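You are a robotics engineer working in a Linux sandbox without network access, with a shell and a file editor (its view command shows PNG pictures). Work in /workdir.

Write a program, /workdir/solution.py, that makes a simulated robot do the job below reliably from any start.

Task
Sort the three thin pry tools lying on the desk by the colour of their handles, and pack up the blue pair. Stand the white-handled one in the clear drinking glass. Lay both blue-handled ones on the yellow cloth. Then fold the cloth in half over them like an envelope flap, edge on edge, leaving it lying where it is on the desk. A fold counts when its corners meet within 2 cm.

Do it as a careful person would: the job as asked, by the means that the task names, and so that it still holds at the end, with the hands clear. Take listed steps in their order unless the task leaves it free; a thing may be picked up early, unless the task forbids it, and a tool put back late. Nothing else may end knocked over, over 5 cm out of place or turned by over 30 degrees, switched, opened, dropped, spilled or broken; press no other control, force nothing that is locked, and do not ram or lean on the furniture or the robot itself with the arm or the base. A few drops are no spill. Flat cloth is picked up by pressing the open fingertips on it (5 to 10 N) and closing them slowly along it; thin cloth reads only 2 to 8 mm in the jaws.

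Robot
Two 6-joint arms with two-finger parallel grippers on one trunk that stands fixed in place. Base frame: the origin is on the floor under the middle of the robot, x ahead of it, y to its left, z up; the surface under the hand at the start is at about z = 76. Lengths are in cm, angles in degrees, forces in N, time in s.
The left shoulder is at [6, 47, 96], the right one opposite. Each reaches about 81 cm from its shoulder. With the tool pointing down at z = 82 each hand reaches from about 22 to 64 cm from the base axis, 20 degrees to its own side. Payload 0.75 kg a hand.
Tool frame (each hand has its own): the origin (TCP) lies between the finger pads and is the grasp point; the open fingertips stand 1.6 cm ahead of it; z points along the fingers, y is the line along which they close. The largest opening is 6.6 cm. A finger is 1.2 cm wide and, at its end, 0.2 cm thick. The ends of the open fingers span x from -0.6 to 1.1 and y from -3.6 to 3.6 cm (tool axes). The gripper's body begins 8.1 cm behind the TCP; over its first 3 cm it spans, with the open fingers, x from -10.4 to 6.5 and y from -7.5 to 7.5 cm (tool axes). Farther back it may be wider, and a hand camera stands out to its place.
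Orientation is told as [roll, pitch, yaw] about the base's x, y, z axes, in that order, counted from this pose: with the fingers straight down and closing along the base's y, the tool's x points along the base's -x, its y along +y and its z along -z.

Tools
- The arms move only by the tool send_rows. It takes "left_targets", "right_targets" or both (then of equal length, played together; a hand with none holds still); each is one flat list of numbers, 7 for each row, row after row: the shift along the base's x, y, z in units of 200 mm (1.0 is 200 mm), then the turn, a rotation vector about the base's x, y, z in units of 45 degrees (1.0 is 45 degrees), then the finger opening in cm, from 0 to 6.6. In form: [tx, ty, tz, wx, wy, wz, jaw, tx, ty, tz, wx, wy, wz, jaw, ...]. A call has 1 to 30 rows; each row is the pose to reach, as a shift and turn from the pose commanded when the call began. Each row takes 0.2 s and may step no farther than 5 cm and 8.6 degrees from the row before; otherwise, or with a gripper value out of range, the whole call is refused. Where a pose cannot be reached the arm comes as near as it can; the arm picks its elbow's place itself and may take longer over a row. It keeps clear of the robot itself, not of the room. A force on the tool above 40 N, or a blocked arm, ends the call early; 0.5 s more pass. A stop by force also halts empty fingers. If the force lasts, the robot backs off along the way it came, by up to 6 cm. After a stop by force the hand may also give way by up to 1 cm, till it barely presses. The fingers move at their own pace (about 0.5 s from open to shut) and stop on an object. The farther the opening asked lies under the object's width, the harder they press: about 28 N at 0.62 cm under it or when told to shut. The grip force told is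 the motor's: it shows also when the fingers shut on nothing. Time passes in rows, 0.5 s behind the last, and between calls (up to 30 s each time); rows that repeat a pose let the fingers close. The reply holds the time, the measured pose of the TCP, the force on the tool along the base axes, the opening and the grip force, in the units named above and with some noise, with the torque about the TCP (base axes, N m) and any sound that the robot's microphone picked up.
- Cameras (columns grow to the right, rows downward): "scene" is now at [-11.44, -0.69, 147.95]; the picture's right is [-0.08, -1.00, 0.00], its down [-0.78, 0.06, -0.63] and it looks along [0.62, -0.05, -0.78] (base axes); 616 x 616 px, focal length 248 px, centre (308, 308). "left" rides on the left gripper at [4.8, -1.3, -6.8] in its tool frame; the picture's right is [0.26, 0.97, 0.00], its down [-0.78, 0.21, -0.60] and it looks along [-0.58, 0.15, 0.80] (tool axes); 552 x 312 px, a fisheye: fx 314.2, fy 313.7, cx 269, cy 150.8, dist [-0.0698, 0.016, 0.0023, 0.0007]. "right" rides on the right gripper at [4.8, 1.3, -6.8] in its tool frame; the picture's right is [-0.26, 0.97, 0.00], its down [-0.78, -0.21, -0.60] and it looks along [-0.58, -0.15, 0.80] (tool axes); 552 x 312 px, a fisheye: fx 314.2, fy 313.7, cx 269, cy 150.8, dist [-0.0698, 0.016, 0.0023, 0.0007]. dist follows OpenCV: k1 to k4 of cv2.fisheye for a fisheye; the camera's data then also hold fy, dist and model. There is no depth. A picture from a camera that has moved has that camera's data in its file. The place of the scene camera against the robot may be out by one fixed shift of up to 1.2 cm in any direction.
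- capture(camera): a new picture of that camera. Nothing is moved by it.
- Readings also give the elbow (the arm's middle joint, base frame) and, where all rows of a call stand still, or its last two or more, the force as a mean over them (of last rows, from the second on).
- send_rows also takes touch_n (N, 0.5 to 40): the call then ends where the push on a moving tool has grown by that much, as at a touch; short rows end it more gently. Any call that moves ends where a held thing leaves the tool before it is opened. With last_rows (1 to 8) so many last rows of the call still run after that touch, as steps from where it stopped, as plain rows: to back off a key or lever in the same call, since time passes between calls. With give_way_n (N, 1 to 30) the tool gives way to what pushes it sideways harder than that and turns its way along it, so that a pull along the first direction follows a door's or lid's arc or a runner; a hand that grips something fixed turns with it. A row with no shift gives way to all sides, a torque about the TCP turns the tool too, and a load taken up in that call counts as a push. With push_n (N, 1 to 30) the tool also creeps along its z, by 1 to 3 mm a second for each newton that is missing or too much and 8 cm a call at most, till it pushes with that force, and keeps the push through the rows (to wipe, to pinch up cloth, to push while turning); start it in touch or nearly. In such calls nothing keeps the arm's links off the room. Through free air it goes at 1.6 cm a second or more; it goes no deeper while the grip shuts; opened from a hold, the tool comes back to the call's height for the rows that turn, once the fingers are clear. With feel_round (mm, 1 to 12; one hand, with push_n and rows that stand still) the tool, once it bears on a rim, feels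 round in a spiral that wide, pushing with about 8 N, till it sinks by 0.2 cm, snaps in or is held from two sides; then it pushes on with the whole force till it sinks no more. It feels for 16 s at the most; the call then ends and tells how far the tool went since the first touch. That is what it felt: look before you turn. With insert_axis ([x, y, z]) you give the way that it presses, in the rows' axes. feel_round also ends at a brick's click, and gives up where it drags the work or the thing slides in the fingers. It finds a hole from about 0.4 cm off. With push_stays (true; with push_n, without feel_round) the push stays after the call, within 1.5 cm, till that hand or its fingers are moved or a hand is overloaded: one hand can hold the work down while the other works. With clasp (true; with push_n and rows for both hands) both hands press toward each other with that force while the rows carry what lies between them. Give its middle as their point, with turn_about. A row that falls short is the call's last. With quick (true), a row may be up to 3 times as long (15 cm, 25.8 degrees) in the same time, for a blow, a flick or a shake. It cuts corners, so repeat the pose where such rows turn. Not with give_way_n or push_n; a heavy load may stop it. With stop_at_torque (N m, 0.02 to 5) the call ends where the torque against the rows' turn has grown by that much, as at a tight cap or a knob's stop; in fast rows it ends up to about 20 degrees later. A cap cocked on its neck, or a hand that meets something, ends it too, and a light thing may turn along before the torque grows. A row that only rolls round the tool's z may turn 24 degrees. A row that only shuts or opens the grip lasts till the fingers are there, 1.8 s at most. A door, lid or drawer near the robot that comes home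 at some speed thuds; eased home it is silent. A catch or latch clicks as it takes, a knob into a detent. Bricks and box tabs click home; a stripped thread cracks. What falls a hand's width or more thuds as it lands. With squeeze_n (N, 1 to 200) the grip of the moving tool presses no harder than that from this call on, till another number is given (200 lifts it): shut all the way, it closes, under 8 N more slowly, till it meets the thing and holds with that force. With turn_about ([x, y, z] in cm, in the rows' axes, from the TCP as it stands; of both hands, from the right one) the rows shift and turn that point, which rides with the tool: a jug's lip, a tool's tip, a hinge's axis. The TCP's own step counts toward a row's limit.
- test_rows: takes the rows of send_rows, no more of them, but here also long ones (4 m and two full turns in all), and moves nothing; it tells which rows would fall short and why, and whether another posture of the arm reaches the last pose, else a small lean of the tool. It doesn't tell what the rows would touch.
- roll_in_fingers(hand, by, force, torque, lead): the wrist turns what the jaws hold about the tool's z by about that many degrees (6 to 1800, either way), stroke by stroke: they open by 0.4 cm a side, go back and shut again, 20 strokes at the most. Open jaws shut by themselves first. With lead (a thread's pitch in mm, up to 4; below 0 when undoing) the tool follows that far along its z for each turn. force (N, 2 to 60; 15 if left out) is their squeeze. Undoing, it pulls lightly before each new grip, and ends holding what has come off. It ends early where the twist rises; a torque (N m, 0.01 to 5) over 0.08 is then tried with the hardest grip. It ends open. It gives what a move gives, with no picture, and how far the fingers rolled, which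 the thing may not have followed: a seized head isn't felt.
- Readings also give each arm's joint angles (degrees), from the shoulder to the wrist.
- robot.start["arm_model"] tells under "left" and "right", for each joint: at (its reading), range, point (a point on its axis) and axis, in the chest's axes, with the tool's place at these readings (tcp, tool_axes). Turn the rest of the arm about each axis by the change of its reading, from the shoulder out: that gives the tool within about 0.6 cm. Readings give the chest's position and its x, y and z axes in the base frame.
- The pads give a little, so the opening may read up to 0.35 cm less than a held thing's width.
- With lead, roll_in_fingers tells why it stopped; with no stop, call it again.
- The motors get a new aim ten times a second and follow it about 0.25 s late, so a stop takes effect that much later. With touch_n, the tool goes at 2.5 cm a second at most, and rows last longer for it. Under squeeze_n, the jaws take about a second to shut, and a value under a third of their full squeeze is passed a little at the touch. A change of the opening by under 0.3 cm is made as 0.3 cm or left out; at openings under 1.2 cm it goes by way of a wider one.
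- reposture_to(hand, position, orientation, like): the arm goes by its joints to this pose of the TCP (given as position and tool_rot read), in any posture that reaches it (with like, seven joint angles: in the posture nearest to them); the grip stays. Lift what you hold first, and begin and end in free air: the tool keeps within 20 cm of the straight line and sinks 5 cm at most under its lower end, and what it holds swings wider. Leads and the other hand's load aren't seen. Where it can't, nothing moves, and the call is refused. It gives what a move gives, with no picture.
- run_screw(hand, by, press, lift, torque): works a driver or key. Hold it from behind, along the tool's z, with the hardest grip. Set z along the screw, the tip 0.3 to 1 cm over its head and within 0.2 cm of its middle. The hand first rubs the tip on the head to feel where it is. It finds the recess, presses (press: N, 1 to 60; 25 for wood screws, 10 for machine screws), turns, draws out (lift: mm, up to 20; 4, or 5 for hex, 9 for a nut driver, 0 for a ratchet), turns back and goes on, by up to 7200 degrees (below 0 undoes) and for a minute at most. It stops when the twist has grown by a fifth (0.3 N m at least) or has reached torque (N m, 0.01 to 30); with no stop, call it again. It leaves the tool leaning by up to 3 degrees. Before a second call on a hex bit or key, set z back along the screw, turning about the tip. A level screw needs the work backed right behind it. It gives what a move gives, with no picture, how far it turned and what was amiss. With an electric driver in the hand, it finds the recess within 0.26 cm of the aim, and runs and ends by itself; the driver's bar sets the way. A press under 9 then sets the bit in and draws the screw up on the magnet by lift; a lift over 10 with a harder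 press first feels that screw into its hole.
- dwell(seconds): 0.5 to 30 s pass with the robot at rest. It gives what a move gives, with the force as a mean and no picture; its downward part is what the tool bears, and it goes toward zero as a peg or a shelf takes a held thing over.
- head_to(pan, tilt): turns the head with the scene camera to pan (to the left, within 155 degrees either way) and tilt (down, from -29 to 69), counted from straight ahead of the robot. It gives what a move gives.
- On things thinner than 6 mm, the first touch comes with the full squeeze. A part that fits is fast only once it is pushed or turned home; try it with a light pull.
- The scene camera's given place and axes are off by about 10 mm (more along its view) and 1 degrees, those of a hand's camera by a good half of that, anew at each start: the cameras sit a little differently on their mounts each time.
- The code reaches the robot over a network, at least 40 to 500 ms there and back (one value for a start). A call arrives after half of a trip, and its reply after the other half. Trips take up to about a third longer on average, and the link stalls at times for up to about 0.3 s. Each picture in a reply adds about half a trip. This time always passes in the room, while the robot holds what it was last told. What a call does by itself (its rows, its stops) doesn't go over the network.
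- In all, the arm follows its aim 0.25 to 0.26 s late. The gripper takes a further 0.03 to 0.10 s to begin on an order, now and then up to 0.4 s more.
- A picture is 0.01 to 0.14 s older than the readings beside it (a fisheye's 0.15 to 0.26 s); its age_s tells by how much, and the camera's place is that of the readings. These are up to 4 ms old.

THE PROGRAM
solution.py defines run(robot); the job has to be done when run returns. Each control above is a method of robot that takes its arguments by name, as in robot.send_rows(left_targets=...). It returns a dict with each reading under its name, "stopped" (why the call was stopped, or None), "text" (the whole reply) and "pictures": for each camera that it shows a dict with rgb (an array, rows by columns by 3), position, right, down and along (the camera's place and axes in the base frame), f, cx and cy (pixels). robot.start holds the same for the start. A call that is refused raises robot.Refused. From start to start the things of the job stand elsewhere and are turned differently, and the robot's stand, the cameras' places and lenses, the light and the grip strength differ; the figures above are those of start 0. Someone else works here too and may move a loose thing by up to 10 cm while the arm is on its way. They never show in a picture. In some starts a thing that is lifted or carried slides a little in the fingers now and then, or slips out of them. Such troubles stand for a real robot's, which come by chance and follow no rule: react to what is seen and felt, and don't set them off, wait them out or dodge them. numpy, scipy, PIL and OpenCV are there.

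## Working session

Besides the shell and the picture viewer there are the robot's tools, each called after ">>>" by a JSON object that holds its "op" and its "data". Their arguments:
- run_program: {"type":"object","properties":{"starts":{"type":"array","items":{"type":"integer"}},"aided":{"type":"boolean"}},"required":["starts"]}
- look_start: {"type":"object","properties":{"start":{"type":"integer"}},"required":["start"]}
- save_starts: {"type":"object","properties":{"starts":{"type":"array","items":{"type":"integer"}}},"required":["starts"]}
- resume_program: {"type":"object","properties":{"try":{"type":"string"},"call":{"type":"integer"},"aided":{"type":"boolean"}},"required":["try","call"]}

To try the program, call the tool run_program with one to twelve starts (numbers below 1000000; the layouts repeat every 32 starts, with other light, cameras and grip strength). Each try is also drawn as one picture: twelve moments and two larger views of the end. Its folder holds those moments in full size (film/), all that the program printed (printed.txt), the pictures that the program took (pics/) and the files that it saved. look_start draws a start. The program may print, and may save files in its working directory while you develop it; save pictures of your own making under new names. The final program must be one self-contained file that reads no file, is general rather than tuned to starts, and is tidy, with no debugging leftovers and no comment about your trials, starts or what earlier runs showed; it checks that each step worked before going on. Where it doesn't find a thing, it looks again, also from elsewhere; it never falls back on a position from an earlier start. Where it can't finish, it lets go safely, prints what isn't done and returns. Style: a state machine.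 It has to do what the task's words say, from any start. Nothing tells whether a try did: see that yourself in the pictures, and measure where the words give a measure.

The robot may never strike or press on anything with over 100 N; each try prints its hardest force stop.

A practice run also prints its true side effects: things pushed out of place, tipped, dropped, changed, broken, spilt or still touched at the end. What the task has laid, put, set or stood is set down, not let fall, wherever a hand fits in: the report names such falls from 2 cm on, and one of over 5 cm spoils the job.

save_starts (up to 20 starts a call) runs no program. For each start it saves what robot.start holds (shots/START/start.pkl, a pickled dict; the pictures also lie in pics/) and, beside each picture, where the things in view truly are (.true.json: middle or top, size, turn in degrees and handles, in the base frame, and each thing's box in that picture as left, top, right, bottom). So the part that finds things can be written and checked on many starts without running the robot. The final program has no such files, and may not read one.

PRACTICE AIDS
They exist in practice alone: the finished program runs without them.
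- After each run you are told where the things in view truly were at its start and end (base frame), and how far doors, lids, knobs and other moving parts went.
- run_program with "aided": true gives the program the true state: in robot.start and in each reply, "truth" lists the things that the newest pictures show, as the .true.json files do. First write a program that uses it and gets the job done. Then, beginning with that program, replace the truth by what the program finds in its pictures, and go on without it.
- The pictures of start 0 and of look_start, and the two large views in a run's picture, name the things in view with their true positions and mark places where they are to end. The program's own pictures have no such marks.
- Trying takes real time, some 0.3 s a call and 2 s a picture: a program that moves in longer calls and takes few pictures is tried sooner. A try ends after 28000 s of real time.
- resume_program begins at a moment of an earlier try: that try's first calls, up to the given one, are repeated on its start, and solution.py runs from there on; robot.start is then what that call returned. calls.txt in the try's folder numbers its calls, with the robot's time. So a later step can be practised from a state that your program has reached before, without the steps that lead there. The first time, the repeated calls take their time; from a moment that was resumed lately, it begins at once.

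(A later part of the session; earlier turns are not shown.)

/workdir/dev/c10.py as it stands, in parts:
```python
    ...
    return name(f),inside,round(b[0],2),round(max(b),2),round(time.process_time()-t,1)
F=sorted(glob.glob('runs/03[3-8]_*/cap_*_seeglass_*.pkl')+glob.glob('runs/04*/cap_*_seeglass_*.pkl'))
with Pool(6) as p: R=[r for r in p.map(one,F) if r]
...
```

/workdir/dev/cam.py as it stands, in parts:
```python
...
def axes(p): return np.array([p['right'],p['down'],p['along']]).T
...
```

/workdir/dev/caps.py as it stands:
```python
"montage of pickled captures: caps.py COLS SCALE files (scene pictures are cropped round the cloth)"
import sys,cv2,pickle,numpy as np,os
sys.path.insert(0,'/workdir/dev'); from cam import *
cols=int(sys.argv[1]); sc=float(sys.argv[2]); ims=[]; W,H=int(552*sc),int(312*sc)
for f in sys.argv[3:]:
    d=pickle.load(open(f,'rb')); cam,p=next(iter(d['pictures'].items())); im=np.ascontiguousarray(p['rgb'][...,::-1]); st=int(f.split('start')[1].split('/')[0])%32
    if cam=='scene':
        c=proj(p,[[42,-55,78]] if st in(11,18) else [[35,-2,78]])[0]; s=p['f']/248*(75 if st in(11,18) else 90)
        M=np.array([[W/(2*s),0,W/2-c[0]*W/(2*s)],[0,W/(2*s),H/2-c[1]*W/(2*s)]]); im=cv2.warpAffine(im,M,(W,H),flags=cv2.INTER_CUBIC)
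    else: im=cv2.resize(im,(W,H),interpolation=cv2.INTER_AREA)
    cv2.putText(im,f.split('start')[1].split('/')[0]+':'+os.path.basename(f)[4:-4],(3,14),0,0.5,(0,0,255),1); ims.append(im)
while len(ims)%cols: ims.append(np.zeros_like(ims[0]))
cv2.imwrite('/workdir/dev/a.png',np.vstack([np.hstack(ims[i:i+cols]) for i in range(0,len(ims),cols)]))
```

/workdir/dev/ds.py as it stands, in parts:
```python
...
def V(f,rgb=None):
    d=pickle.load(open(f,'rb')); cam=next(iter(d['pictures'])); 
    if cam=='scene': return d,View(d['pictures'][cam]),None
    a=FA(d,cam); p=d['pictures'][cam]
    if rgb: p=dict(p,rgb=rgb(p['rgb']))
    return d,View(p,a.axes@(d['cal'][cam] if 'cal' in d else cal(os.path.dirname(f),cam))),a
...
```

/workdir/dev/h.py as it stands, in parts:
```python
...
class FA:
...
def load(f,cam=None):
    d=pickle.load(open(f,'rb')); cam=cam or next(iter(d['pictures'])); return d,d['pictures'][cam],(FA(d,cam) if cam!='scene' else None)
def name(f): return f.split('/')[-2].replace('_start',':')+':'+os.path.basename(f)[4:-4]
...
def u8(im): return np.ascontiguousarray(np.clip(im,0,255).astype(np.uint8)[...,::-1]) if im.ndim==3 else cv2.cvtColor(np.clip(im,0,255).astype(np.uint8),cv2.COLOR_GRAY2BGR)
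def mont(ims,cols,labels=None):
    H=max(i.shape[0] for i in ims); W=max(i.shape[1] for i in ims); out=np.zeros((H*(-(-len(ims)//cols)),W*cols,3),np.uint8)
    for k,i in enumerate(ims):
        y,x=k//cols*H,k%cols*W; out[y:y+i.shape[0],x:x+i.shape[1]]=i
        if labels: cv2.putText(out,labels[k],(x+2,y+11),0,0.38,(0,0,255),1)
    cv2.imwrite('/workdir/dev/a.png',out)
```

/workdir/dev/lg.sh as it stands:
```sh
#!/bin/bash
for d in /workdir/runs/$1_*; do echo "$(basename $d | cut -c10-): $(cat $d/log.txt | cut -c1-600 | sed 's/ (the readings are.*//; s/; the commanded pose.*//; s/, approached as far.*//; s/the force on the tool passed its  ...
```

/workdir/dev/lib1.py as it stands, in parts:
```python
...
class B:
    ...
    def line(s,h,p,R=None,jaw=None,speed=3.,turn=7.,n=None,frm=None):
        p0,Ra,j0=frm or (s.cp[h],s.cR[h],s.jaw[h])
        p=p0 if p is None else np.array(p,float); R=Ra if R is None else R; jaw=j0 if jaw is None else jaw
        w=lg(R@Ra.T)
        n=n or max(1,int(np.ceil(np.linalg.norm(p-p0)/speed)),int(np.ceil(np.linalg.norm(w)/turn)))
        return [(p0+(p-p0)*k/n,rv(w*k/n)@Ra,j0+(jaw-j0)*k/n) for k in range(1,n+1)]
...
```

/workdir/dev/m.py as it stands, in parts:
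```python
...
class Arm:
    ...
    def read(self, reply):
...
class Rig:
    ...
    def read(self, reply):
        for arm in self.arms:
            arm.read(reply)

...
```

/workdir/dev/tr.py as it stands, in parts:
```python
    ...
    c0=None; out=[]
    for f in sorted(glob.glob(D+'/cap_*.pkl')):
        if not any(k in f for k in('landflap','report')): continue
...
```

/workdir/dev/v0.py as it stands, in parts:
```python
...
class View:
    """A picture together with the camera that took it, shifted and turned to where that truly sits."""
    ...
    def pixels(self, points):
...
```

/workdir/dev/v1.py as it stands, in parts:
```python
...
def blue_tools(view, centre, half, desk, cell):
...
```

>>> {"op": "run_program", "data": {"starts": [18,50,82,114,146,178,11,43,75,107], "aided": true}}

```text
start 18: the program ran to its end; ended at 402 s after 350 calls; force stops 0; side effects: none; picture: runs/041_start18/film.png
truly, at the start (base frame, cm): pry tool middle [59.6, -32.7, 76.4], turned -135.0 degrees; beaker top [64.9, -49.8, 77.2], turned 30.0 degrees; pry tool middle [56.0, -36.2, 76.4], turned -135.0 degrees; microfibre cloth middle [44.5, -61.9, 76.3], its own corners [[44.8, -38.2, 76.3], [21.8, -61.0, 76.4], [44.1, -84.4, 76.5], [67.0, -61.7, 76.7]], 100% lying open; pry tool middle [52.5, -39.8, 76.4], turned -135.0 degrees; right desk area top [44.6, -61.8, 76.0], turned -135.0 degrees; rinsing glass middle [64.9, -49.8, 80.6], turned 30.0 degrees
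truly, at the end (base frame, cm): pry tool middle [65.5, -48.7, 82.6], turned 33.0 degrees; beaker top [64.9, -49.8, 77.2], turned 30.0 degrees; microfibre cloth middle [39.1, -55.2, 76.7], its own corners [[43.8, -37.8, 76.3], [22.5, -61.9, 76.4], [22.6, -60.2, 77.0], [45.1, -37.9, 77.5]], 52% lying open; right desk area top [44.6, -61.8, 76.0], turned -135.0 degrees; rinsing glass middle [64.9, -49.8, 80.6], turned 30.0 degrees
truly, parts that move: task lamp switch slides from 0 (shut) to 7 (open) mm: 0 at the start, 0 to 0 on the way, 0 at the end; start button slides from 0 (shut) to 3 (open) mm: -0 at the start, -0 to -0 on the way, -0 at the end; select button slides from 0 (shut) to 3 (open) mm: -0 at the start, -0 to -0 on the way, -0 at the end; joystick turns from 0 (shut) to -12 (open) degrees: -0 at the start, -0 to -0 on the way, -0 at the end; b button slides from 0 (shut) to 3 (open) mm: -0 at the start, -0 to -0 on the way, -0 at the end; arcade control panel turns from 0 (shut) to 75 (open) degrees: -0 at the start, -0 to -0 on the way, -0 at the end; y button slides from 0 (shut) to 3 (open) mm: -0 at the start, -0 to -0 on the way, -0 at the end; x button slides from 0 (shut) to 3 (open) mm: -0 at the start, -0 to -0 on the way, -0 at the end

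start 50: the program ran to its end; ended at 417 s after 343 calls; force stops 0; side effects: none; picture: runs/041_start50/film.png
truly, at the start (base frame, cm): pry tool middle [59.6, -32.7, 76.4], turned -135.0 degrees; beaker top [64.9, -49.8, 77.2], turned 30.0 degrees; pry tool middle [56.0, -36.2, 76.4], turned -135.0 degrees; microfibre cloth middle [44.5, -61.9, 76.3], its own corners [[44.8, -38.3, 76.3], [21.8, -61.0, 76.4], [44.1, -84.4, 76.5], [67.0, -61.7, 76.7]], 100% lying open; pry tool middle [52.5, -39.8, 76.4], turned -135.0 degrees; right desk area top [44.5, -61.8, 76.0], turned -135.0 degrees; rinsing glass middle [64.9, -49.8, 80.6], turned 30.0 degrees
truly, at the end (base frame, cm): pry tool middle [65.5, -48.8, 82.6], turned 166.0 degrees; beaker top [64.9, -49.8, 77.2], turned 30.0 degrees; pry tool middle [36.3, -54.9, 76.8], turned 136.0 degrees; microfibre cloth middle [38.8, -54.9, 76.7], its own corners [[43.4, -37.9, 76.3], [22.3, -61.9, 76.4], [22.2, -59.0, 76.3], [45.4, -37.5, 76.6]], 53% lying open; pry tool middle [38.2, -56.5, 76.8], turned 137.0 degrees; right desk area top [44.5, -61.8, 76.0], turned -135.0 degrees; rinsing glass middle [64.9, -49.8, 80.6], turned 30.0 degrees
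truly, parts that move: start button slides from 0 (shut) to 3 (open) mm: -0 at the start, -0 to -0 on the way, -0 at the end; joystick turns from 0 (shut) to -12 (open) degrees: -0 at the start, -0 to -0 on the way, -0 at the end; r button slides from 0 (shut) to 3 (open) mm: -0 at the start, -0 to -0 on the way, -0 at the end; arcade control panel turns from 0 (shut) to 75 (open) degrees: -0 at the start, -0 to -0 on the way, -0 at the end; select button slides from 0 (shut) to 3 (open) mm: -0 at the start, -0 to -0 on the way, -0 at the end; b button slides from 0 (shut) to 3 (open) mm: -0 at the start, -0 to -0 on the way, -0 at the end; a button slides from 0 (shut) to 3 (open) mm: -0 at the start, -0 to -0 on the way, -0 at the end; y button slides from 0 (shut) to 3 (open) mm: -0 at the start, -0 to -0 on the way, -0 at the end

start 82: the program ran to its end; ended at 149 s after 90 calls; force stops 0; side effects: none; picture: runs/041_start82/film.png
truly, at the start (base frame, cm): pry tool middle [59.6, -32.7, 76.4], turned -135.0 degrees; beaker top [64.9, -49.8, 77.2], turned 30.0 degrees; pry tool middle [56.0, -36.2, 76.4], turned -135.0 degrees; microfibre cloth middle [44.5, -61.9, 76.3], its own corners [[44.8, -38.3, 76.3], [21.8, -61.0, 76.4], [44.1, -84.4, 76.5], [67.0, -61.7, 76.7]], 100% lying open; pry tool middle [52.5, -39.8, 76.4], turned -135.0 degrees; right desk area top [44.5, -61.8, 76.0], turned -135.0 degrees; rinsing glass middle [64.9, -49.8, 80.6], turned 30.0 degrees
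truly, at the end (base frame, cm): pry tool middle [67.4, -26.3, 76.3], turned 68.0 degrees; beaker top [64.9, -49.8, 77.2], turned 30.0 degrees; pry tool middle [56.0, -36.2, 76.4], turned -135.0 degrees; microfibre cloth middle [44.5, -61.9, 76.3], its own corners [[44.8, -38.3, 76.3], [21.8, -61.0, 76.4], [44.1, -84.4, 76.5], [67.0, -61.7, 76.7]], 100% lying open; pry tool middle [52.5, -39.8, 76.4], turned -135.0 degrees; right desk area top [44.5, -61.8, 76.0], turned -135.0 degrees
truly, parts that move: task lamp switch slides from 0 (shut) to 7 (open) mm: 0 at the start, 0 to 0 on the way, 0 at the end; start button slides from 0 (shut) to 3 (open) mm: -0 at the start, -0 to -0 on the way, -0 at the end; joystick turns from 0 (shut) to -12 (open) degrees: -0 at the start, -0 to -0 on the way, -0 at the end; arcade control panel turns from 0 (shut) to 75 (open) degrees: -0 at the start, -0 to -0 on the way, -0 at the end; select button slides from 0 (shut) to 3 (open) mm: -0 at the start, -0 to -0 on the way, -0 at the end; b button slides from 0 (shut) to 3 (open) mm: -0 at the start, -0 to -0 on the way, -0 at the end; a button slides from 0 (shut) to 3 (open) mm: -0 at the start, -0 to -0 on the way, -0 at the end; r button slides from 0 (shut) to 3 (open) mm: -0 at the start, -0 to -0 on the way, -0 at the end

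start 114: the program ran to its end; ended at 394 s after 344 calls; force stops 0; side effects: none; picture: runs/041_start114/film.png
truly, at the start (base frame, cm): pry tool middle [59.6, -32.7, 76.4], turned -135.0 degrees; beaker top [64.9, -49.8, 77.2], turned 30.0 degrees; pry tool middle [56.0, -36.2, 76.4], turned -135.0 degrees; microfibre cloth middle [44.5, -61.9, 76.3], its own corners [[44.8, -38.2, 76.3], [21.8, -61.0, 76.4], [44.1, -84.4, 76.5], [67.0, -61.7, 76.7]], 100% lying open; pry tool middle [52.5, -39.8, 76.4], turned -135.0 degrees; right desk area top [44.6, -61.8, 76.0], turned -135.0 degrees; rinsing glass middle [64.9, -49.8, 80.6], turned 30.0 degrees
truly, at the end (base frame, cm): pry tool middle [65.4, -48.7, 82.6], turned 55.0 degrees; beaker top [64.9, -49.8, 77.2], turned 30.0 degrees; microfibre cloth middle [39.0, -55.8, 76.7], its own corners [[44.9, -38.5, 76.3], [22.1, -61.2, 76.4], [22.4, -60.2, 77.0], [46.2, -39.1, 77.1]], 52% lying open; pry tool middle [36.6, -54.8, 76.8], turned -40.0 degrees; right desk area top [44.6, -61.8, 76.0], turned -135.0 degrees; rinsing glass middle [64.9, -49.8, 80.6], turned 30.0 degrees
truly, parts that move: task lamp switch slides from 0 (shut) to 7 (open) mm: 0 at the start, 0 to 0 on the way, 0 at the end; joystick turns from 0 (shut) to -12 (open) degrees: -0 at the start, -0 to -0 on the way, -0 at the end; arcade control panel turns from 0 (shut) to 75 (open) degrees: -0 at the start, -0 to -0 on the way, -0 at the end; r button slides from 0 (shut) to 3 (open) mm: -0 at the start, -0 to -0 on the way, -0 at the end; start button slides from 0 (shut) to 3 (open) mm: -0 at the start, -0 to -0 on the way, -0 at the end; select button slides from 0 (shut) to 3 (open) mm: -0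 at the start, -0 to -0 on the way, -0 at the end; b button slides from 0 (shut) to 3 (open) mm: -0 at the start, -0 to -0 on the way, -0 at the end; a button slides from 0 (shut) to 3 (open) mm: -0 at the start, -0 to -0 on the way, -0 at the end

start 146: the program ran to its end; ended at 387 s after 327 calls; force stops 0; side effects: none; picture: runs/041_start146/film.png
truly, at the start (base frame, cm): pry tool middle [59.6, -32.7, 76.4], turned -135.0 degrees; beaker top [64.9, -49.8, 77.2], turned 30.0 degrees; pry tool middle [56.0, -36.2, 76.4], turned -135.0 degrees; microfibre cloth middle [44.5, -61.9, 76.3], its own corners [[44.8, -38.2, 76.3], [21.8, -61.0, 76.4], [44.1, -84.4, 76.5], [67.0, -61.7, 76.7]], 100% lying open; pry tool middle [52.5, -39.8, 76.4], turned -135.0 degrees; right desk area top [44.6, -61.8, 76.0], turned -135.0 degrees
truly, at the end (base frame, cm): pry tool middle [65.4, -48.7, 82.6], turned 132.0 degrees; beaker top [64.9, -49.8, 77.2], turned 30.0 degrees; microfibre cloth middle [39.8, -56.2, 76.8], its own corners [[46.1, -39.3, 76.3], [21.8, -60.7, 76.4], [31.4, -66.7, 77.3], [48.4, -40.0, 77.9]], 50% lying open; pry tool middle [36.5, -54.9, 76.8], turned -50.0 degrees; right desk area top [44.6, -61.8, 76.0], turned -135.0 degrees; rinsing glass middle [64.9, -49.8, 80.6], turned 30.0 degrees
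truly, parts that move: start button slides from 0 (shut) to 3 (open) mm: -0 at the start, -0 to -0 on the way, -0 at the end; select button slides from 0 (shut) to 3 (open) mm: -0 at the start, -0 to -0 on the way, -0 at the end; b button slides from 0 (shut) to 3 (open) mm: -0 at the start, -0 to -0 on the way, -0 at the end; joystick turns from 0 (shut) to -12 (open) degrees: -0 at the start, -0 to -0 on the way, -0 at the end; a button slides from 0 (shut) to 3 (open) mm: -0 at the start, -0 to -0 on the way, -0 at the end; arcade control panel turns from 0 (shut) to 75 (open) degrees: -0 at the start, -0 to -0 on the way, -0 at the end; y button slides from 0 (shut) to 3 (open) mm: -0 at the start, -0 to -0 on the way, -0 at the end; x button slides from 0 (shut) to 3 (open) mm: -0 at the start, -0 to -0 on the way, -0 at the end

start 178: the program ran to its end; ended at 422 s after 359 calls; force stops 0; side effects: none; picture: runs/041_start178/film.png
truly, at the start (base frame, cm): pry tool middle [59.6, -32.7, 76.4], turned -135.0 degrees; beaker top [64.9, -49.8, 77.2], turned 30.0 degrees; pry tool middle [56.0, -36.2, 76.4], turned -135.0 degrees; microfibre cloth middle [44.5, -61.9, 76.3], its own corners [[44.8, -38.2, 76.3], [21.8, -61.0, 76.4], [44.1, -84.4, 76.5], [67.0, -61.7, 76.7]], 100% lying open; pry tool middle [52.5, -39.8, 76.4], turned -135.0 degrees; right desk area top [44.6, -61.8, 76.0], turned -135.0 degrees; rinsing glass middle [64.9, -49.8, 80.6], turned 30.0 degrees; task lamp switch middle [41.3, -85.4, 78.8], slid to 0.0 (shut 0.0, open 0.7)
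truly, at the end (base frame, cm): pry tool middle [65.5, -48.7, 82.6], turned 118.0 degrees; beaker top [64.9, -49.8, 77.2], turned 30.0 degrees; microfibre cloth middle [39.0, -54.9, 76.7], its own corners [[44.2, -38.0, 76.3], [22.3, -61.5, 76.4], [22.4, -58.3, 76.3], [46.1, -37.8, 77.3]], 53% lying open; right desk area top [44.6, -61.8, 76.0], turned -135.0 degrees; rinsing glass middle [64.9, -49.8, 80.6], turned 30.0 degrees
truly, parts that move: task lamp switch slides from 0 (shut) to 7 (open) mm: 0 at the start, 0 to 0 on the way, 0 at the end; select button slides from 0 (shut) to 3 (open) mm: -0 at the start, -0 to -0 on the way, -0 at the end; start button slides from 0 (shut) to 3 (open) mm: -0 at the start, -0 to -0 on the way, -0 at the end; b button slides from 0 (shut) to 3 (open) mm: -0 at the start, -0 to -0 on the way, -0 at the end; a button slides from 0 (shut) to 3 (open) mm: -0 at the start, -0 to -0 on the way, -0 at the end; arcade control panel turns from 0 (shut) to 75 (open) degrees: -0 at the start, -0 to -0 on the way, -0 at the end; joystick turns from 0 (shut) to -12 (open) degrees: -0 at the start, -0 to -0 on the way, -0 at the end; y button slides from 0 (shut) to 3 (open) mm: -0 at the start, -0 to -0 on the way, -0 at the end

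start 11: the program ran to its end; ended at 406 s after 369 calls; force stops 0; side effects: none; picture: runs/041_start11/film.png
truly, at the start (base frame, cm): pry tool middle [59.6, -32.7, 76.4], turned -135.0 degrees; beaker top [64.8, -51.4, 77.2], turned 140.0 degrees; pry tool middle [56.0, -36.2, 76.4], turned -135.0 degrees; microfibre cloth middle [44.5, -61.9, 76.3], its own corners [[44.8, -38.3, 76.3], [21.8, -61.0, 76.4], [44.1, -84.4, 76.5], [67.0, -61.7, 76.7]], 100% lying open; pry tool middle [52.5, -39.8, 76.4], turned -135.0 degrees; right desk area top [44.5, -61.8, 76.0], turned -135.0 degrees; rinsing glass middle [64.8, -51.4, 80.6], turned 140.0 degrees
truly, at the end (base frame, cm): pry tool middle [66.0, -51.2, 82.6], turned 91.0 degrees; beaker top [64.8, -51.4, 77.2], turned 140.0 degrees; microfibre cloth middle [38.4, -55.8, 76.7], its own corners [[45.7, -39.0, 76.3], [21.8, -60.7, 76.3], [21.3, -60.5, 76.9], [45.0, -38.9, 77.0]], 53% lying open; right desk area top [44.5, -61.8, 76.0], turned -135.0 degrees
truly, parts that move: task lamp switch slides from 0 (shut) to 7 (open) mm: 0 at the start, 0 to 0 on the way, 0 at the end; start button slides from 0 (shut) to 3 (open) mm: -0 at the start, -0 to -0 on the way, -0 at the end; b button slides from 0 (shut) to 3 (open) mm: -0 at the start, -0 to -0 on the way, -0 at the end; joystick turns from 0 (shut) to -12 (open) degrees: -0 at the start, -0 to -0 on the way, -0 at the end; arcade control panel turns from 0 (shut) to 75 (open) degrees: -0 at the start, -0 to -0 on the way, -0 at the end; y button slides from 0 (shut) to 3 (open) mm: -0 at the start, -0 to -0 on the way, -0 at the end; select button slides from 0 (shut) to 3 (open) mm: -0 at the start, -0 to -0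 on the way, -0 at the end; a button slides from 0 (shut) to 3 (open) mm: -0 at the start, -0 to -0 on the way, -0 at the end

start 43: the program ran to its end; ended at 530 s after 416 calls; force stops 0; side effects: none; picture: runs/041_start43/film.png
truly, at the start (base frame, cm): pry tool middle [59.6, -32.7, 76.4], turned -135.0 degrees; beaker top [64.8, -51.4, 77.2], turned 140.0 degrees; pry tool middle [56.0, -36.2, 76.4], turned -135.0 degrees; microfibre cloth middle [44.5, -61.9, 76.3], its own corners [[44.8, -38.3, 76.3], [21.8, -61.0, 76.4], [44.1, -84.4, 76.5], [67.0, -61.7, 76.7]], 100% lying open; pry tool middle [52.5, -39.8, 76.4], turned -135.0 degrees; right desk area top [44.5, -61.8, 76.0], turned -135.0 degrees
truly, at the end (base frame, cm): pry tool middle [65.9, -51.0, 82.6], turned 134.0 degrees; beaker top [64.8, -51.4, 77.2], turned 140.0 degrees; microfibre cloth middle [38.3, -55.5, 76.7], its own corners [[45.0, -38.6, 76.3], [22.0, -61.1, 76.4], [21.4, -60.7, 77.1], [44.2, -38.3, 77.0]], 53% lying open; pry tool middle [37.5, -56.7, 76.8], turned -55.0 degrees; right desk area top [44.5, -61.8, 76.0], turned -135.0 degrees
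truly, parts that move: start button slides from 0 (shut) to 3 (open) mm: -0 at the start, -0 to -0 on the way, -0 at the end; select button slides from 0 (shut) to 3 (open) mm: -0 at the start, -0 to -0 on the way, -0 at the end; b button slides from 0 (shut) to 3 (open) mm: -0 at the start, -0 to -0 on the way, -0 at the end; joystick turns from 0 (shut) to -12 (open) degrees: -0 at the start, -0 to -0 on the way, -0 at the end; a button slides from 0 (shut) to 3 (open) mm: -0 at the start, -0 to -0 on the way, -0 at the end; arcade control panel turns from 0 (shut) to 75 (open) degrees: -0 at the start, -0 to -0 on the way, -0 at the end; r button slides from 0 (shut) to 3 (open) mm: -0 at the start, -0 to -0 on the way, -0 at the end; y button slides from 0 (shut) to 3 (open) mm: -0 at the start, -0 to -0 on the way, -0 at the end

start 75: the program ran to its end; ended at 441 s after 345 calls; force stops 0; side effects: none; picture: runs/041_start75/film.png
truly, at the start (base frame, cm): pry tool middle [59.6, -32.7, 76.4], turned -135.0 degrees; beaker top [64.8, -51.4, 77.2], turned 140.0 degrees; pry tool middle [56.0, -36.2, 76.4], turned -135.0 degrees; microfibre cloth middle [44.5, -61.9, 76.3], its own corners [[44.8, -38.3, 76.3], [21.8, -61.0, 76.4], [44.1, -84.4, 76.5], [67.0, -61.7, 76.7]], 100% lying open; pry tool middle [52.5, -39.8, 76.4], turned -135.0 degrees; right desk area top [44.5, -61.8, 76.0], turned -135.0 degrees
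truly, at the end (base frame, cm): pry tool middle [65.9, -51.0, 82.6], turned 177.0 degrees; beaker top [64.8, -51.4, 77.2], turned 140.0 degrees; microfibre cloth middle [38.6, -55.8, 76.7], its own corners [[45.2, -38.7, 76.3], [22.0, -61.1, 76.4], [21.9, -61.3, 77.0], [44.5, -38.7, 77.0]], 52% lying open; pry tool middle [38.2, -57.0, 76.8], turned -63.0 degrees; right desk area top [44.5, -61.8, 76.0], turned -135.0 degrees
truly, parts that move: start button slides from 0 (shut) to 3 (open) mm: -0 at the start, -0 to -0 on the way, -0 at the end; joystick turns from 0 (shut) to -12 (open) degrees: -0 at the start, -0 to -0 on the way, -0 at the end; b button slides from 0 (shut) to 3 (open) mm: -0 at the start, -0 to -0 on the way, -0 at the end; arcade control panel turns from 0 (shut) to 75 (open) degrees: -0 at the start, -0 to -0 on the way, -0 at the end; a button slides from 0 (shut) to 3 (open) mm: -0 at the start, -0 to -0 on the way, -0 at the end; y button slides from 0 (shut) to 3 (open) mm: -0 at the start, -0 to -0 on the way, -0 at the end; x button slides from 0 (shut) to 3 (open) mm: -0 at the start, -0 to -0 on the way, -0 at the end; l button slides from 0 (shut) to 3 (open) mm: -0 at the start, -0 to -0 on the way, -0 at the end

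start 107: the program ran to its end; ended at 420 s after 356 calls; force stops 0; side effects: none; picture: runs/041_start107/film.png
truly, at the start (base frame, cm): pry tool middle [59.6, -32.7, 76.4], turned -135.0 degrees; beaker top [64.8, -51.4, 77.2], turned 140.0 degrees; pry tool middle [56.0, -36.2, 76.4], turned -135.0 degrees; microfibre cloth middle [44.5, -61.9, 76.3], its own corners [[44.8, -38.3, 76.3], [21.8, -61.0, 76.4], [44.1, -84.4, 76.5], [67.0, -61.7, 76.7]], 100% lying open; pry tool middle [52.5, -39.8, 76.4], turned -135.0 degrees; right desk area top [44.5, -61.8, 76.0], turned -135.0 degrees; rinsing glass middle [64.8, -51.4, 80.6], turned 140.0 degrees
truly, at the end (base frame, cm): pry tool middle [65.9, -51.2, 82.6], turned 146.0 degrees; beaker top [64.8, -51.4, 77.2], turned 140.0 degrees; microfibre cloth middle [38.3, -55.9, 76.7], its own corners [[45.7, -39.2, 76.3], [21.9, -61.0, 76.3], [21.2, -60.7, 77.1], [44.7, -39.0, 77.4]], 53% lying open; right desk area top [44.5, -61.8, 76.0], turned -135.0 degrees
truly, parts that move: task lamp switch slides from 0 (shut) to 7 (open) mm: 0 at the start, 0 to 0 on the way, 0 at the end; start button slides from 0 (shut) to 3 (open) mm: -0 at the start, -0 to -0 on the way, -0 at the end; select button slides from 0 (shut) to 3 (open) mm: -0 at the start, -0 to -0 on the way, -0 at the end; b button slides from 0 (shut) to 3 (open) mm: -0 at the start, -0 to -0 on the way, -0 at the end; joystick turns from 0 (shut) to -12 (open) degrees: -0 at the start, -0 to -0 on the way, -0 at the end; a button slides from 0 (shut) to 3 (open) mm: -0 at the start, -0 to -0 on the way, -0 at the end; arcade control panel turns from 0 (shut) to 75 (open) degrees: -0 at the start, -0 to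 -0 on the way, -0 at the end; y button slides from 0 (shut) to 3 (open) mm: -0 at the start, -0 to -0 on the way, -0 at the end
```

```bash
cd /workdir; bash dev/lg.sh 041 | sed 's/ lag -\?[0-9.]*//g; s/fmax.*//; s/ e0\.[0-9]*//g'
```

```text
178: 0 peak1=14.5 lift1=4.0 al 2.9 1.0 pick_blue: the blue tool is not where it was z 76.7 76.4 g0.46/-0/0.7 held [25.2 -15.5 0.2] [2.6 0.4 2.] LAID [25.2 -15.5 0.2] [0.3 -1.1 1.9] 29.6 2.2 drag [0.8 0.2] [-0.7 0.3] z 77.2 78.8 g0.53/45/0.0 held [2.3 -1.1 2.9] [-2.2 2.3 -0.1] LAID [1.2 1.5 1.] [-2.2 2.3 -0.1] 2.2 3.2 drag [-1. 0.1] [-0.6 0.3] Done. 
82: 1 peak1=16.0 lift1=4.5 al 0.6 2.3 pick_white: the white tool is not where it was pick_white: right hand out of reach pick_white: right hand out of reach pick_white: right hand out of reach pick_white: right hand out of reach pick_white: right hand out of reach Not done: stand the white tool in the glass; lay both blue tools on the cloth; fold the cloth 
146: 2 peak1=14.5 lift1=4.0 al 0.9 1.8 z 76.7 76.9 g0.54/-3/0.7 land_flap: a corner slipped out of the fingers z 77.0 78.5 g0.51/42/0.0 held [2. -0.2 2.6] [10.8 3.2 0.9] LAID [2.1 1.2 1.6] [10.9 3.1 0.9] 2.9 11.4 drag [1.1 0.6] [-1.5 0.6] Not done: fold the cloth 
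18: 3 peak1=16.0 lift1=4.5 al 1.0 0.8 pick_white: the white tool is not where it was z 76.7 76.5 g0.39/-0/0.7 held [24.9 -16. 0.2] [2.5 0.4 2.3] LAID [25. -15.9 0.2] [0. -0.8 1.9] 29.6 2.1 drag [1. 0.3] [-0.9 0.4] z 77.2 78.9 g0.51/45/0.0 held [2.1 -1.6 2.7] [-1.1 1.2 0.6] LAID [1. 0.8 1.2] [-1.1 1.3 0.6] 1.8 1.8 drag [-1.6 0.2] [-0.6 0.6] Done. 
50: 4 peak1=14.5 lift1=4.0 al 1.1 1.3 pick_blue: the blue tool is not where it was z 76.7 77.5 g0.45/-1/0.7 held [25.2 -16.1 0.2] [2.2 0.1 3.] LAID [25.3 -16.1 0.2] [1.1 -1.6 2.5] 30.0 3.2 drag [1.8 0.5] [-1.6 0.5] z 77.3 78.7 g0.51/44/0.0 held [2. -0.9 2.9] [-2.2 1.9 -0.1] LAID [1.1 1.7 0.3] [-2.2 1.9 -0.1] 2.1 2.9 drag [-1.8 -0.2] [-0.6 0.3] Done. 
11: 5 peak1=16.0 lift1=4.5 al 0.4 2.5 pick_blue: the blue tool is not where it was z 76.7 76.9 g0.15/-4/0.7 held [26. -15. 0.2] [2.4 -1.2 3.2] LAID [26. -15. 0.2] [1.8 -3.6 1.6] 30.0 4.3 drag [1. 0.4] [-0.9 0.4] z 77.0 78.4 g0.5/41/0.0 held [1. -1.6 2.7] [-0.5 -0.2 0.6] LAID [-0.5 -0.5 0.7] [-0.5 -0.2 0.6] 1.0 0.8 drag [0.9 0.4] [-1.2 0.5] Done. 
75: 6 peak1=14.5 lift1=4.0 al 1.8 3.5 z 76.7 76.9 g0.57/-2/0.7 held [26. -14.8 0.2] [2.8 -1.1 3.] LAID [26. -14.8 0.2] [1.8 -3.2 1.8] 29.9 4.1 drag [0.7 0.3] [-0.4 0.3] z 77.1 78.5 g0.24/43/0.0 held [1. -1.6 3.] [0.1 -0.2 0.6] LAID [-0.5 -0.5 0.7] [0.1 -0.2 0.6] 1.0 0.6 drag [0.3 0.2] [-0.6 0.3] Done. 
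114: 7 peak1=16.0 lift1=4.5 al 1.2 1.2 pick_white: the white tool is not where it was z 76.7 77.1 g0.5/-1/0.7 held [24.9 -16.1 0.2] [2.5 0.6 2.6] LAID [24.9 -16.1 0.2] [0.8 -1.5 1.4] 29.6 2.2 drag [1.5 0.5] [-1.5 0.5] z 77.2 78.7 g0.42/44/0.0 held [2.1 -1.1 2.8] [-0.5 0.9 0.6] LAID [1.3 0.5 0.8] [-0.5 0.9 0.6] 1.6 1.2 drag [-0.4 0.4] [-1.1 0.5] Done. 
43: 8 peak1=14.5 lift1=4.0 al 0.6 3.0 pick_blue: the blue tool is not where it was pick_blue: the blue tool is not where it was pick_blue: the blue tool is not where it was pick_blue: the blue tool is not where it was pick_blue: the blue tool is not where it was z 76.7 76.6 g0.73/-1/0.7 held [25.8 -15.8 0.2] [2.6 -1. 3.] LAID [25.8 -15.8 0.2] [1.7 -3.7 1.4] 30.3 4.3 drag [0.4 0.1] [-0.3 0.1] z 77.0 78.2 g0.44/44/0.0 held [0.6 -1.5 2.6] [-0.7 -0.2 0.7] LAID [-0.8 -0.4 0.7] [-0.7 -0.2 0.7] 1.1 1.0 drag [0.3 0.1] [-0.5 0.3] Done. 
107: 9 peak1=16.0 lift1=4.5 al 0.6 3.5 pick_white: the white tool is not where it was pick_white: the white tool is not where it was e-0.00 z 76.7 76.9 g0.58/-4/0.7 held [26.6 -14.9 0.2] [2.4 -0.6 3.2] LAID [26.6 -14.9 0.2] [2.1 -3.8 2.] 30.4 4.8 drag [1. 0.4] [-0.7 0.2] z 77.1 78.5 g0.49/41/0.0 held [0.7 -1.7 2.9] [-0.7 -0.3 0.8] LAID [-0.8 -0.6 1.1] [-0.7 -0.3 0.8] 1.5 1.1 drag [1. 0.5] [-1.1 0.4] Done. 
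```

```bash
cd /workdir; ls runs/041_start43 | grep cap_ | sed 's/cap_//; s/.pkl//; s/_right//' | tr '\n' ' '; cat > dev/c11.py <<'E'
exec(open('/workdir/dev/ds.py').read().split("if __name__")[0])
for f in sys.argv[1:]:
    d,v,a=V(f)
    T=[t for t in d.get('truth') or [] if t['name']=='pry tool' and t['centre'][2]<78]
    print(name(f),'tip',a.at[:4].round(1),'true',[(np.round(t['centre'][:2],1).tolist(),t.get('turn')) for t in T],'blue',[(t.middle.round(1).tolist(),round(t.yaw),round(float(t.score),2)) for t in blue_tools(v,a.at[:2],18.,76.,0.1)])
E
python3 dev/c11.py runs/041_start43/cap_1[3-9]_* runs/041_start43/cap_2[0-9]_*
```

```text
00_seecloth_scene 01_seecloth_scene 02_checkcamera 03_seecorner 04_viewsround 05_seeglass 06_seeglass 07_viewsround 08_findtool 09_pick 10_pick 11_seeglass 12_seeglass 13_viewsround 14_findtool 15_pick 16_pick 17_layblue 18_checkblue 19_viewsround 20_findtool 21_pick 22_viewsround 23_findtool 24_pick 25_viewsround 26_findtool 27_pick 28_viewsround 29_findtool 30_pick 31_viewsround 32_findtool 33_pick 34_viewsround 35_findtool 36_pick 37_pick 38_layblue 39_checkblue 40_checkcloth_scene 41_seecorner 42_comedownon 43_comedownon 44_press 45_pinched 46_report_scene 47_landflap 48_landflap 49_landflap 50_report_scene 51_report_scene 52_checkcloth_scene 53_seecorner 54_comedownon 55_comedownon 56_press 57_pinched 58_report_scene 59_landflap 60_landflap 61_landflap 62_report_scene 63_report_scene 64_checkcloth_scene 65_checkfold_scene 041:43:13_viewsround_right tip [ 54.7 -33.   96.5 -45.1] true [([56.0, -36.2], None), ([52.5, -39.8], None)] blue [([53.5, -41.8], -39, 1.0), ([56.7, -37.8], -39, 1.0)]
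041:43:14_findtool_right tip [ 54.4 -33.7  88.9 -39.2] true [([56.0, -36.2], None), ([52.5, -39.8], None)] blue [([53.5, -41.0], -39, 1.0), ([56.6, -37.1], -38, 1.0)]
041:43:15_pick_right tip [ 54.5 -35.5  79.9 -38.1] true [([56.0, -36.2], None), ([52.5, -39.8], None)] blue [([51.8, -39.5], -38, 0.37), ([56.5, -36.6], -37, 1.0)]
041:43:16_pick_right tip [ 54.5 -35.   78.1 -36.9] true [([56.0, -36.2], None), ([52.5, -39.8], None)] blue [([51.4, -39.0], -37, 0.22), ([56.6, -36.4], -37, 1.0)]
041:43:17_layblue_right tip [ 37.3 -59.6  79.4  44.5] true [([52.5, -39.8], None)] blue [([41.1, -56.9], 43, 1.0)]
041:43:18_checkblue_right tip [ 32.3 -59.4  90.4  44.7] true [([39.2, -58.5], None), ([52.5, -39.8], None)] blue [([38.9, -58.4], 45, 0.97)]
041:43:19_viewsround_right tip [ 54.8 -33.1  96.5 -45.4] true [([39.2, -58.5], None), ([52.5, -39.8], None)] blue [([53.5, -41.8], -39, 1.0)]
041:43:20_findtool_right tip [ 51.3 -37.7  88.6 -39.7] true [([39.2, -58.5], None), ([52.5, -39.8], None)] blue [([52.9, -40.7], -38, 1.0)]
041:43:21_pick_right tip [ 50.8 -39.2  79.9 -37.9] true [([39.2, -58.5], None), ([52.5, -39.8], None)] blue [([52.9, -40.0], -36, 1.0)]
041:43:22_viewsround_right tip [ 51.2 -35.3  96.6 -45.4] true [([39.2, -58.5], None), ([52.5, -39.8], None)] blue [([53.2, -41.5], -39, 0.96)]
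041:43:23_findtool_right tip [ 51.  -37.4  88.8 -39. ] true [([39.2, -58.5], None), ([52.5, -39.8], None)] blue [([52.9, -40.6], -38, 1.0)]
041:43:24_pick_right tip [ 51.1 -39.1  80.2 -37.7] true [([39.2, -58.5], None), ([52.5, -39.8], None)] blue []
041:43:25_viewsround_right tip [ 51.3 -35.3  96.7 -45.3] true [([39.2, -58.5], None), ([52.5, -39.8], None)] blue [([53.2, -41.5], -39, 0.98)]
041:43:26_findtool_right tip [ 50.9 -37.4  88.8 -38.5] true [([39.2, -58.5], None), ([52.5, -39.8], None)] blue [([52.9, -40.6], -38, 1.0)]
041:43:27_pick_right tip [ 50.9 -39.2  80.  -37.8] true [([39.2, -58.5], None), ([52.5, -39.8], None)] blue []
041:43:28_viewsround_right tip [ 51.4 -35.4  96.7 -45.4] true [([39.2, -58.5], None), ([52.5, -39.8], None)] blue [([53.2, -41.5], -39, 0.96)]
041:43:29_findtool_right tip [ 50.9 -37.3  88.9 -38.6] true [([39.2, -58.5], None), ([52.5, -39.8], None)] blue [([53.0, -40.6], -38, 1.0)]
```

```bash
cd /workdir; python3 dev/caps.py 2 1 runs/041_start43/cap_{21,24,27,36}_pick_right.pkl; python3 dev/c11.py runs/041_start43/cap_3[0-7]_*pick* | cut -c1-250
```

```text
041:43:30_pick_right tip [ 51.1 -39.   80.3 -37.6] true [([39.2, -58.5], None), ([52.5, -39.8], None)] blue [([52.9, -40.1], -36, 1.0)]
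041:43:33_pick_right tip [ 50.9 -39.1  80.1 -37.5] true [([39.2, -58.5], None), ([52.5, -39.8], None)] blue [([53.0, -40.1], -37, 1.0)]
041:43:36_pick_right tip [ 50.9 -39.1  79.9 -37.6] true [([39.2, -58.5], None), ([52.5, -39.8], None)] blue [([53.0, -40.1], -37, 1.0)]
041:43:37_pick_right tip [ 50.9 -38.5  78.1 -36.4] true [([39.2, -58.5], None), ([52.5, -39.8], None)] blue [([53.1, -40.0], -37, 1.0)]
```

View /workdir/dev/a.png

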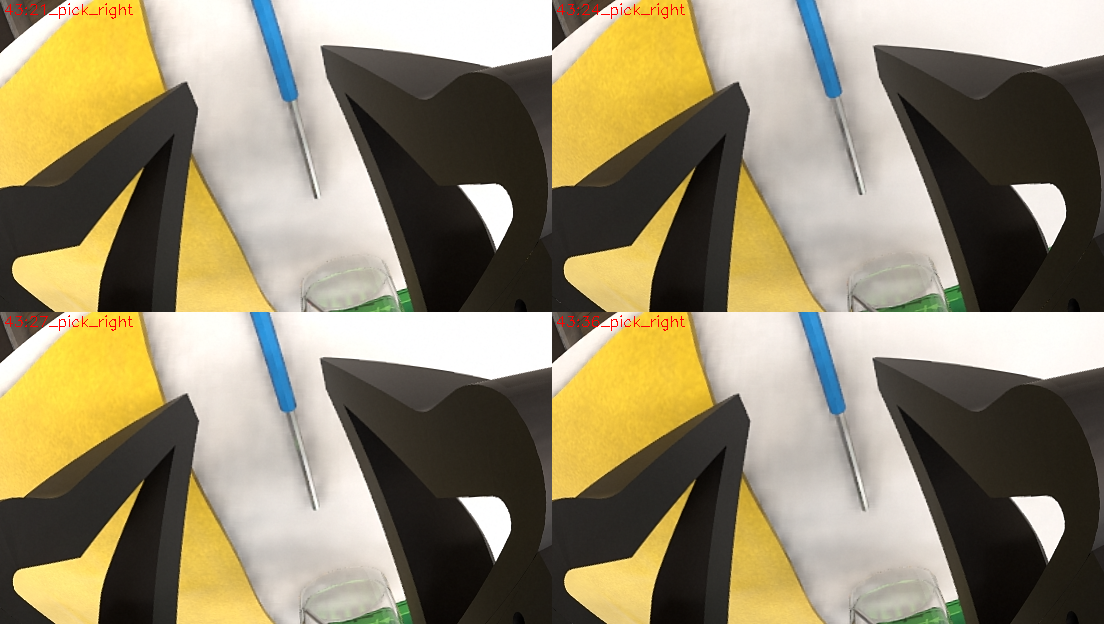

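```bash
cd /workdir; cat > dev/c12.py <<'E'
exec(open('/workdir/dev/ds.py').read().split("if __name__")[0])
for run in sorted(glob.glob('runs/03[3-8]_*')+glob.glob('runs/04*')):
    F=sorted(glob.glob(run+'/cap_*.pkl')); st=int(run.split('start')[1])%32
    H=np.array([[59.6,-32.7],[56,-36.2],[52.5,-39.8]]) if st in(11,18) else np.array([[30.3,24],[30.3,19],[30.3,14]])-[0,5*(st==25)]
    out=[]
    for i,f in enumerate(F[:-2]):
        if '_pick_' in f and 'viewsround' in F[i+1]:
            mv=[]
            for g in F[i+1:i+3]:
                d=pickle.load(open(g,'rb'))
                for t in d.get('truth') or []:
                    if t['name']=='pry tool' and t['centre'][2]<76.6:
                        c=np.array(t['centre'][:2]); e=np.linalg.norm(H-c,axis=1)
                        if e.min()>0.5: mv=[c.round(1).tolist(),[v for k,v in t.items() if 'turn' in k or 'yaw' in k]]
            out.append(f'{os.path.basename(f)[4:6]}:{mv}')
    if out: print(run[5:].replace('_start',':'),*out)
E
python3 dev/c12.py
```

```text
033:16 14:[]
033:8 15:[[38.5, 16.1], [-89.0]]
033:9 10:[[37.8, 21.8], [-90.0]]
035:117 10:[[30.2, 24.5], [-88.0]] 14:[[29.4, 24.3], [-85.0]] 18:[[29.1, 25.0], [-85.0]]
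035:16 20:[[36.1, 14.8], [-90.0]]
035:24 21:[]
036:1 21:[[36.9, 12.2], [-90.0]]
036:2 15:[[35.6, 20.0], [-90.0]]
036:4 09:[[35.7, 30.5], [96.0]]
036:6 09:[[37.1, 30.8], [96.0]]
037:18 14:[[63.3, -39.8], [-135.0]]
037:43 21:[]
038:11 21:[[60.2, -37.2], [50.0]]
038:43 21:[[59.7, -37.9], [47.0]]
040:114 09:[[49.2, -30.1], [-94.0]]
040:146 14:[[62.1, -32.9], [53.0]]
040:178 22:[[60.4, -36.0], [62.0]]
040:18 15:[[64.3, -31.3], [54.0]]
041:107 09:[[65.1, -36.6], [-134.0]] 12:[[65.1, -36.6], [-134.0]]
041:11 21:[[61.2, -37.4], [51.0]]
041:114 08:[[64.2, -40.5], [-134.0]]
041:178 16:[[62.2, -38.0], [-134.0]]
041:18 09:[[65.1, -39.5], [-135.0]]
041:43 21:[] 24:[] 27:[] 30:[] 33:[]
041:50 14:[[65.3, -39.1], [-137.0]]
041:82 08:[[67.4, -26.3], [68.0]]
```

```bash
cd /workdir; ls runs/036_start1/film | head -30; python3 - <<'E'
import cv2,glob,pickle,numpy as np,sys
sys.path.insert(0,'dev')
exec(open('/workdir/dev/h.py').read())
ims=[]
for f in ['shots/0/start.pkl','shots/11/start.pkl']+sorted(glob.glob('runs/036_start1/cap_*report_scene.pkl'))[:2]:
    d=pickle.load(open(f,'rb')); v=View(d['pictures']['scene'])
    for side in ('left','right'):
        a=FA(d,side); c=v.pixels(a.tcp+a.axes@[0,0,-7]); s=v.focal[0]/np.linalg.norm(a.tcp-v.origin)*17
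        M=np.array([[140/s,0,140-c[0]*140/s],[0,140/s,140-c[1]*140/s]])
        im=cv2.warpAffine(u8(255*(v.rgb/255)**0.5),M,(280,280),flags=cv2.INTER_CUBIC)
        P=[v.pixels(a.tcp+a.axes@[x,y,-8.1]) for x,y in((-10.4,-7.5),(-10.4,7.5),(6.5,7.5),(6.5,-7.5))]
        P=np.array([M@[*p,1] for p in P]).round().astype(int)
        cv2.polylines(im,[P],True,(0,0,255),1); cv2.line(im,tuple(P[0]),tuple(P[1]),(0,255,0),1); ims.append(im)
mont(ims,4)
E
```

```text
00_0s.png
01_21s.png
02_47s.png
03_70s.png
04_93s.png
05_119s.png
06_156s.png
07_193s.png
08_238s.png
09_295s.png
10_357s.png
11_375s.png
```

View /workdir/dev/a.png

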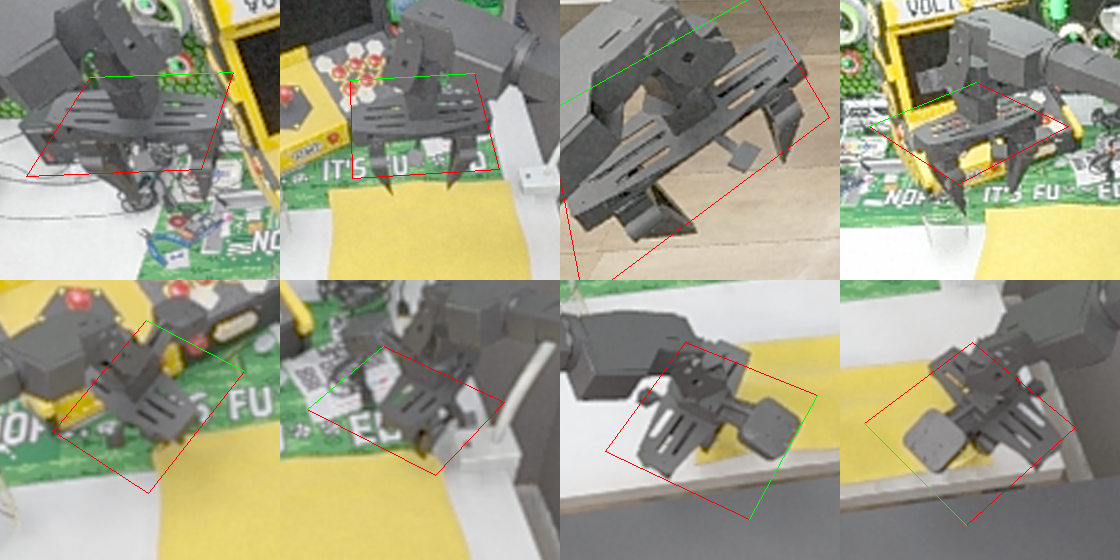

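```bash
cd /workdir; ls runs/041_start146 | grep cap_ | sed 's/cap_//; s/.pkl//; s/_right//' | tail -28 | tr '\n' ' '; python3 - <<'E'
import pickle,glob
for st in (146,11,114):
  print()
  for f in sorted(glob.glob(f'/workdir/runs/041_start{st}/cap_*'))[-28:]:
    if 'pinched' in f or 'landflap' in f:
        d=pickle.load(open(f,'rb')); print(st,f[-24:-10],d['right_finger_gap'],d['right_finger_force'],d['right_position'],end=' | ')
E
python3 dev/caps.py 3 0.7 $(ls runs/041_start146/cap_* | grep -A6 -m1 press)
```

```text
19_findtool 20_pick 21_pick 22_layblue 23_checkblue 24_checkcloth_scene 25_seecorner 26_comedownon 27_comedownon 28_press 29_pinched 30_report_scene 31_landflap 32_landflap 33_landflap 34_checkcloth_scene 35_seecorner 36_comedownon 37_comedownon 38_press 39_pinched 40_report_scene 41_landflap 42_landflap 43_landflap 44_report_scene 45_report_scene 46_checkcloth_scene 
146 cap_29_pinched 0.54 4.1 [45.86, -82.92, 78.09] | 146 ap_31_landflap 0.06 32.6 [26.41, -65.54, 89.27] | 146 ap_32_landflap 0.06 33.4 [26.09, -62.38, 86.42] | 146 ap_33_landflap 0.06 32.9 [24.45, -60.94, 82.29] | 146 cap_39_pinched 0.51 3.7 [53.17, -68.67, 77.84] | 146 ap_41_landflap 0.24 33.6 [47.41, -45.72, 88.35] | 146 ap_42_landflap 0.24 32.8 [48.75, -44.08, 86.63] | 146 ap_43_landflap 0.24 32.0 [48.15, -42.04, 82.39] | 
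11 cap_34_pinched 0.15 26.6 [46.49, -82.83, 78.08] | 11 ap_36_landflap 0.12 27.1 [27.03, -66.07, 89.78] | 11 ap_37_landflap 0.12 27.0 [24.59, -64.57, 87.1] | 11 ap_38_landflap 0.12 27.3 [23.47, -62.6, 82.72] | 11 cap_46_pinched 0.5 3.2 [51.82, -67.18, 77.91] | 11 ap_48_landflap 0.25 27.3 [46.55, -47.81, 86.1] | 11 ap_49_landflap 0.25 26.9 [46.3, -44.77, 84.08] | 11 ap_50_landflap 0.25 27.1 [45.24, -41.9, 80.87] | 
114 cap_32_pinched 0.5 6.2 [45.94, -82.8, 78.04] | 114 ap_34_landflap 0.24 31.4 [26.92, -65.91, 89.75] | 114 ap_35_landflap 0.24 30.7 [26.69, -62.63, 86.99] | 114 ap_36_landflap 0.24 31.6 [25.04, -61.16, 82.74] | 114 cap_44_pinched 0.42 4.5 [51.89, -67.61, 77.86] | 114 ap_46_landflap 0.24 31.4 [45.51, -46.87, 86.01] | 114 ap_47_landflap 0.24 31.0 [47.75, -45.33, 84.07] | 114 ap_48_landflap 0.24 31.4 [46.94, -41.93, 80.75] | 
```

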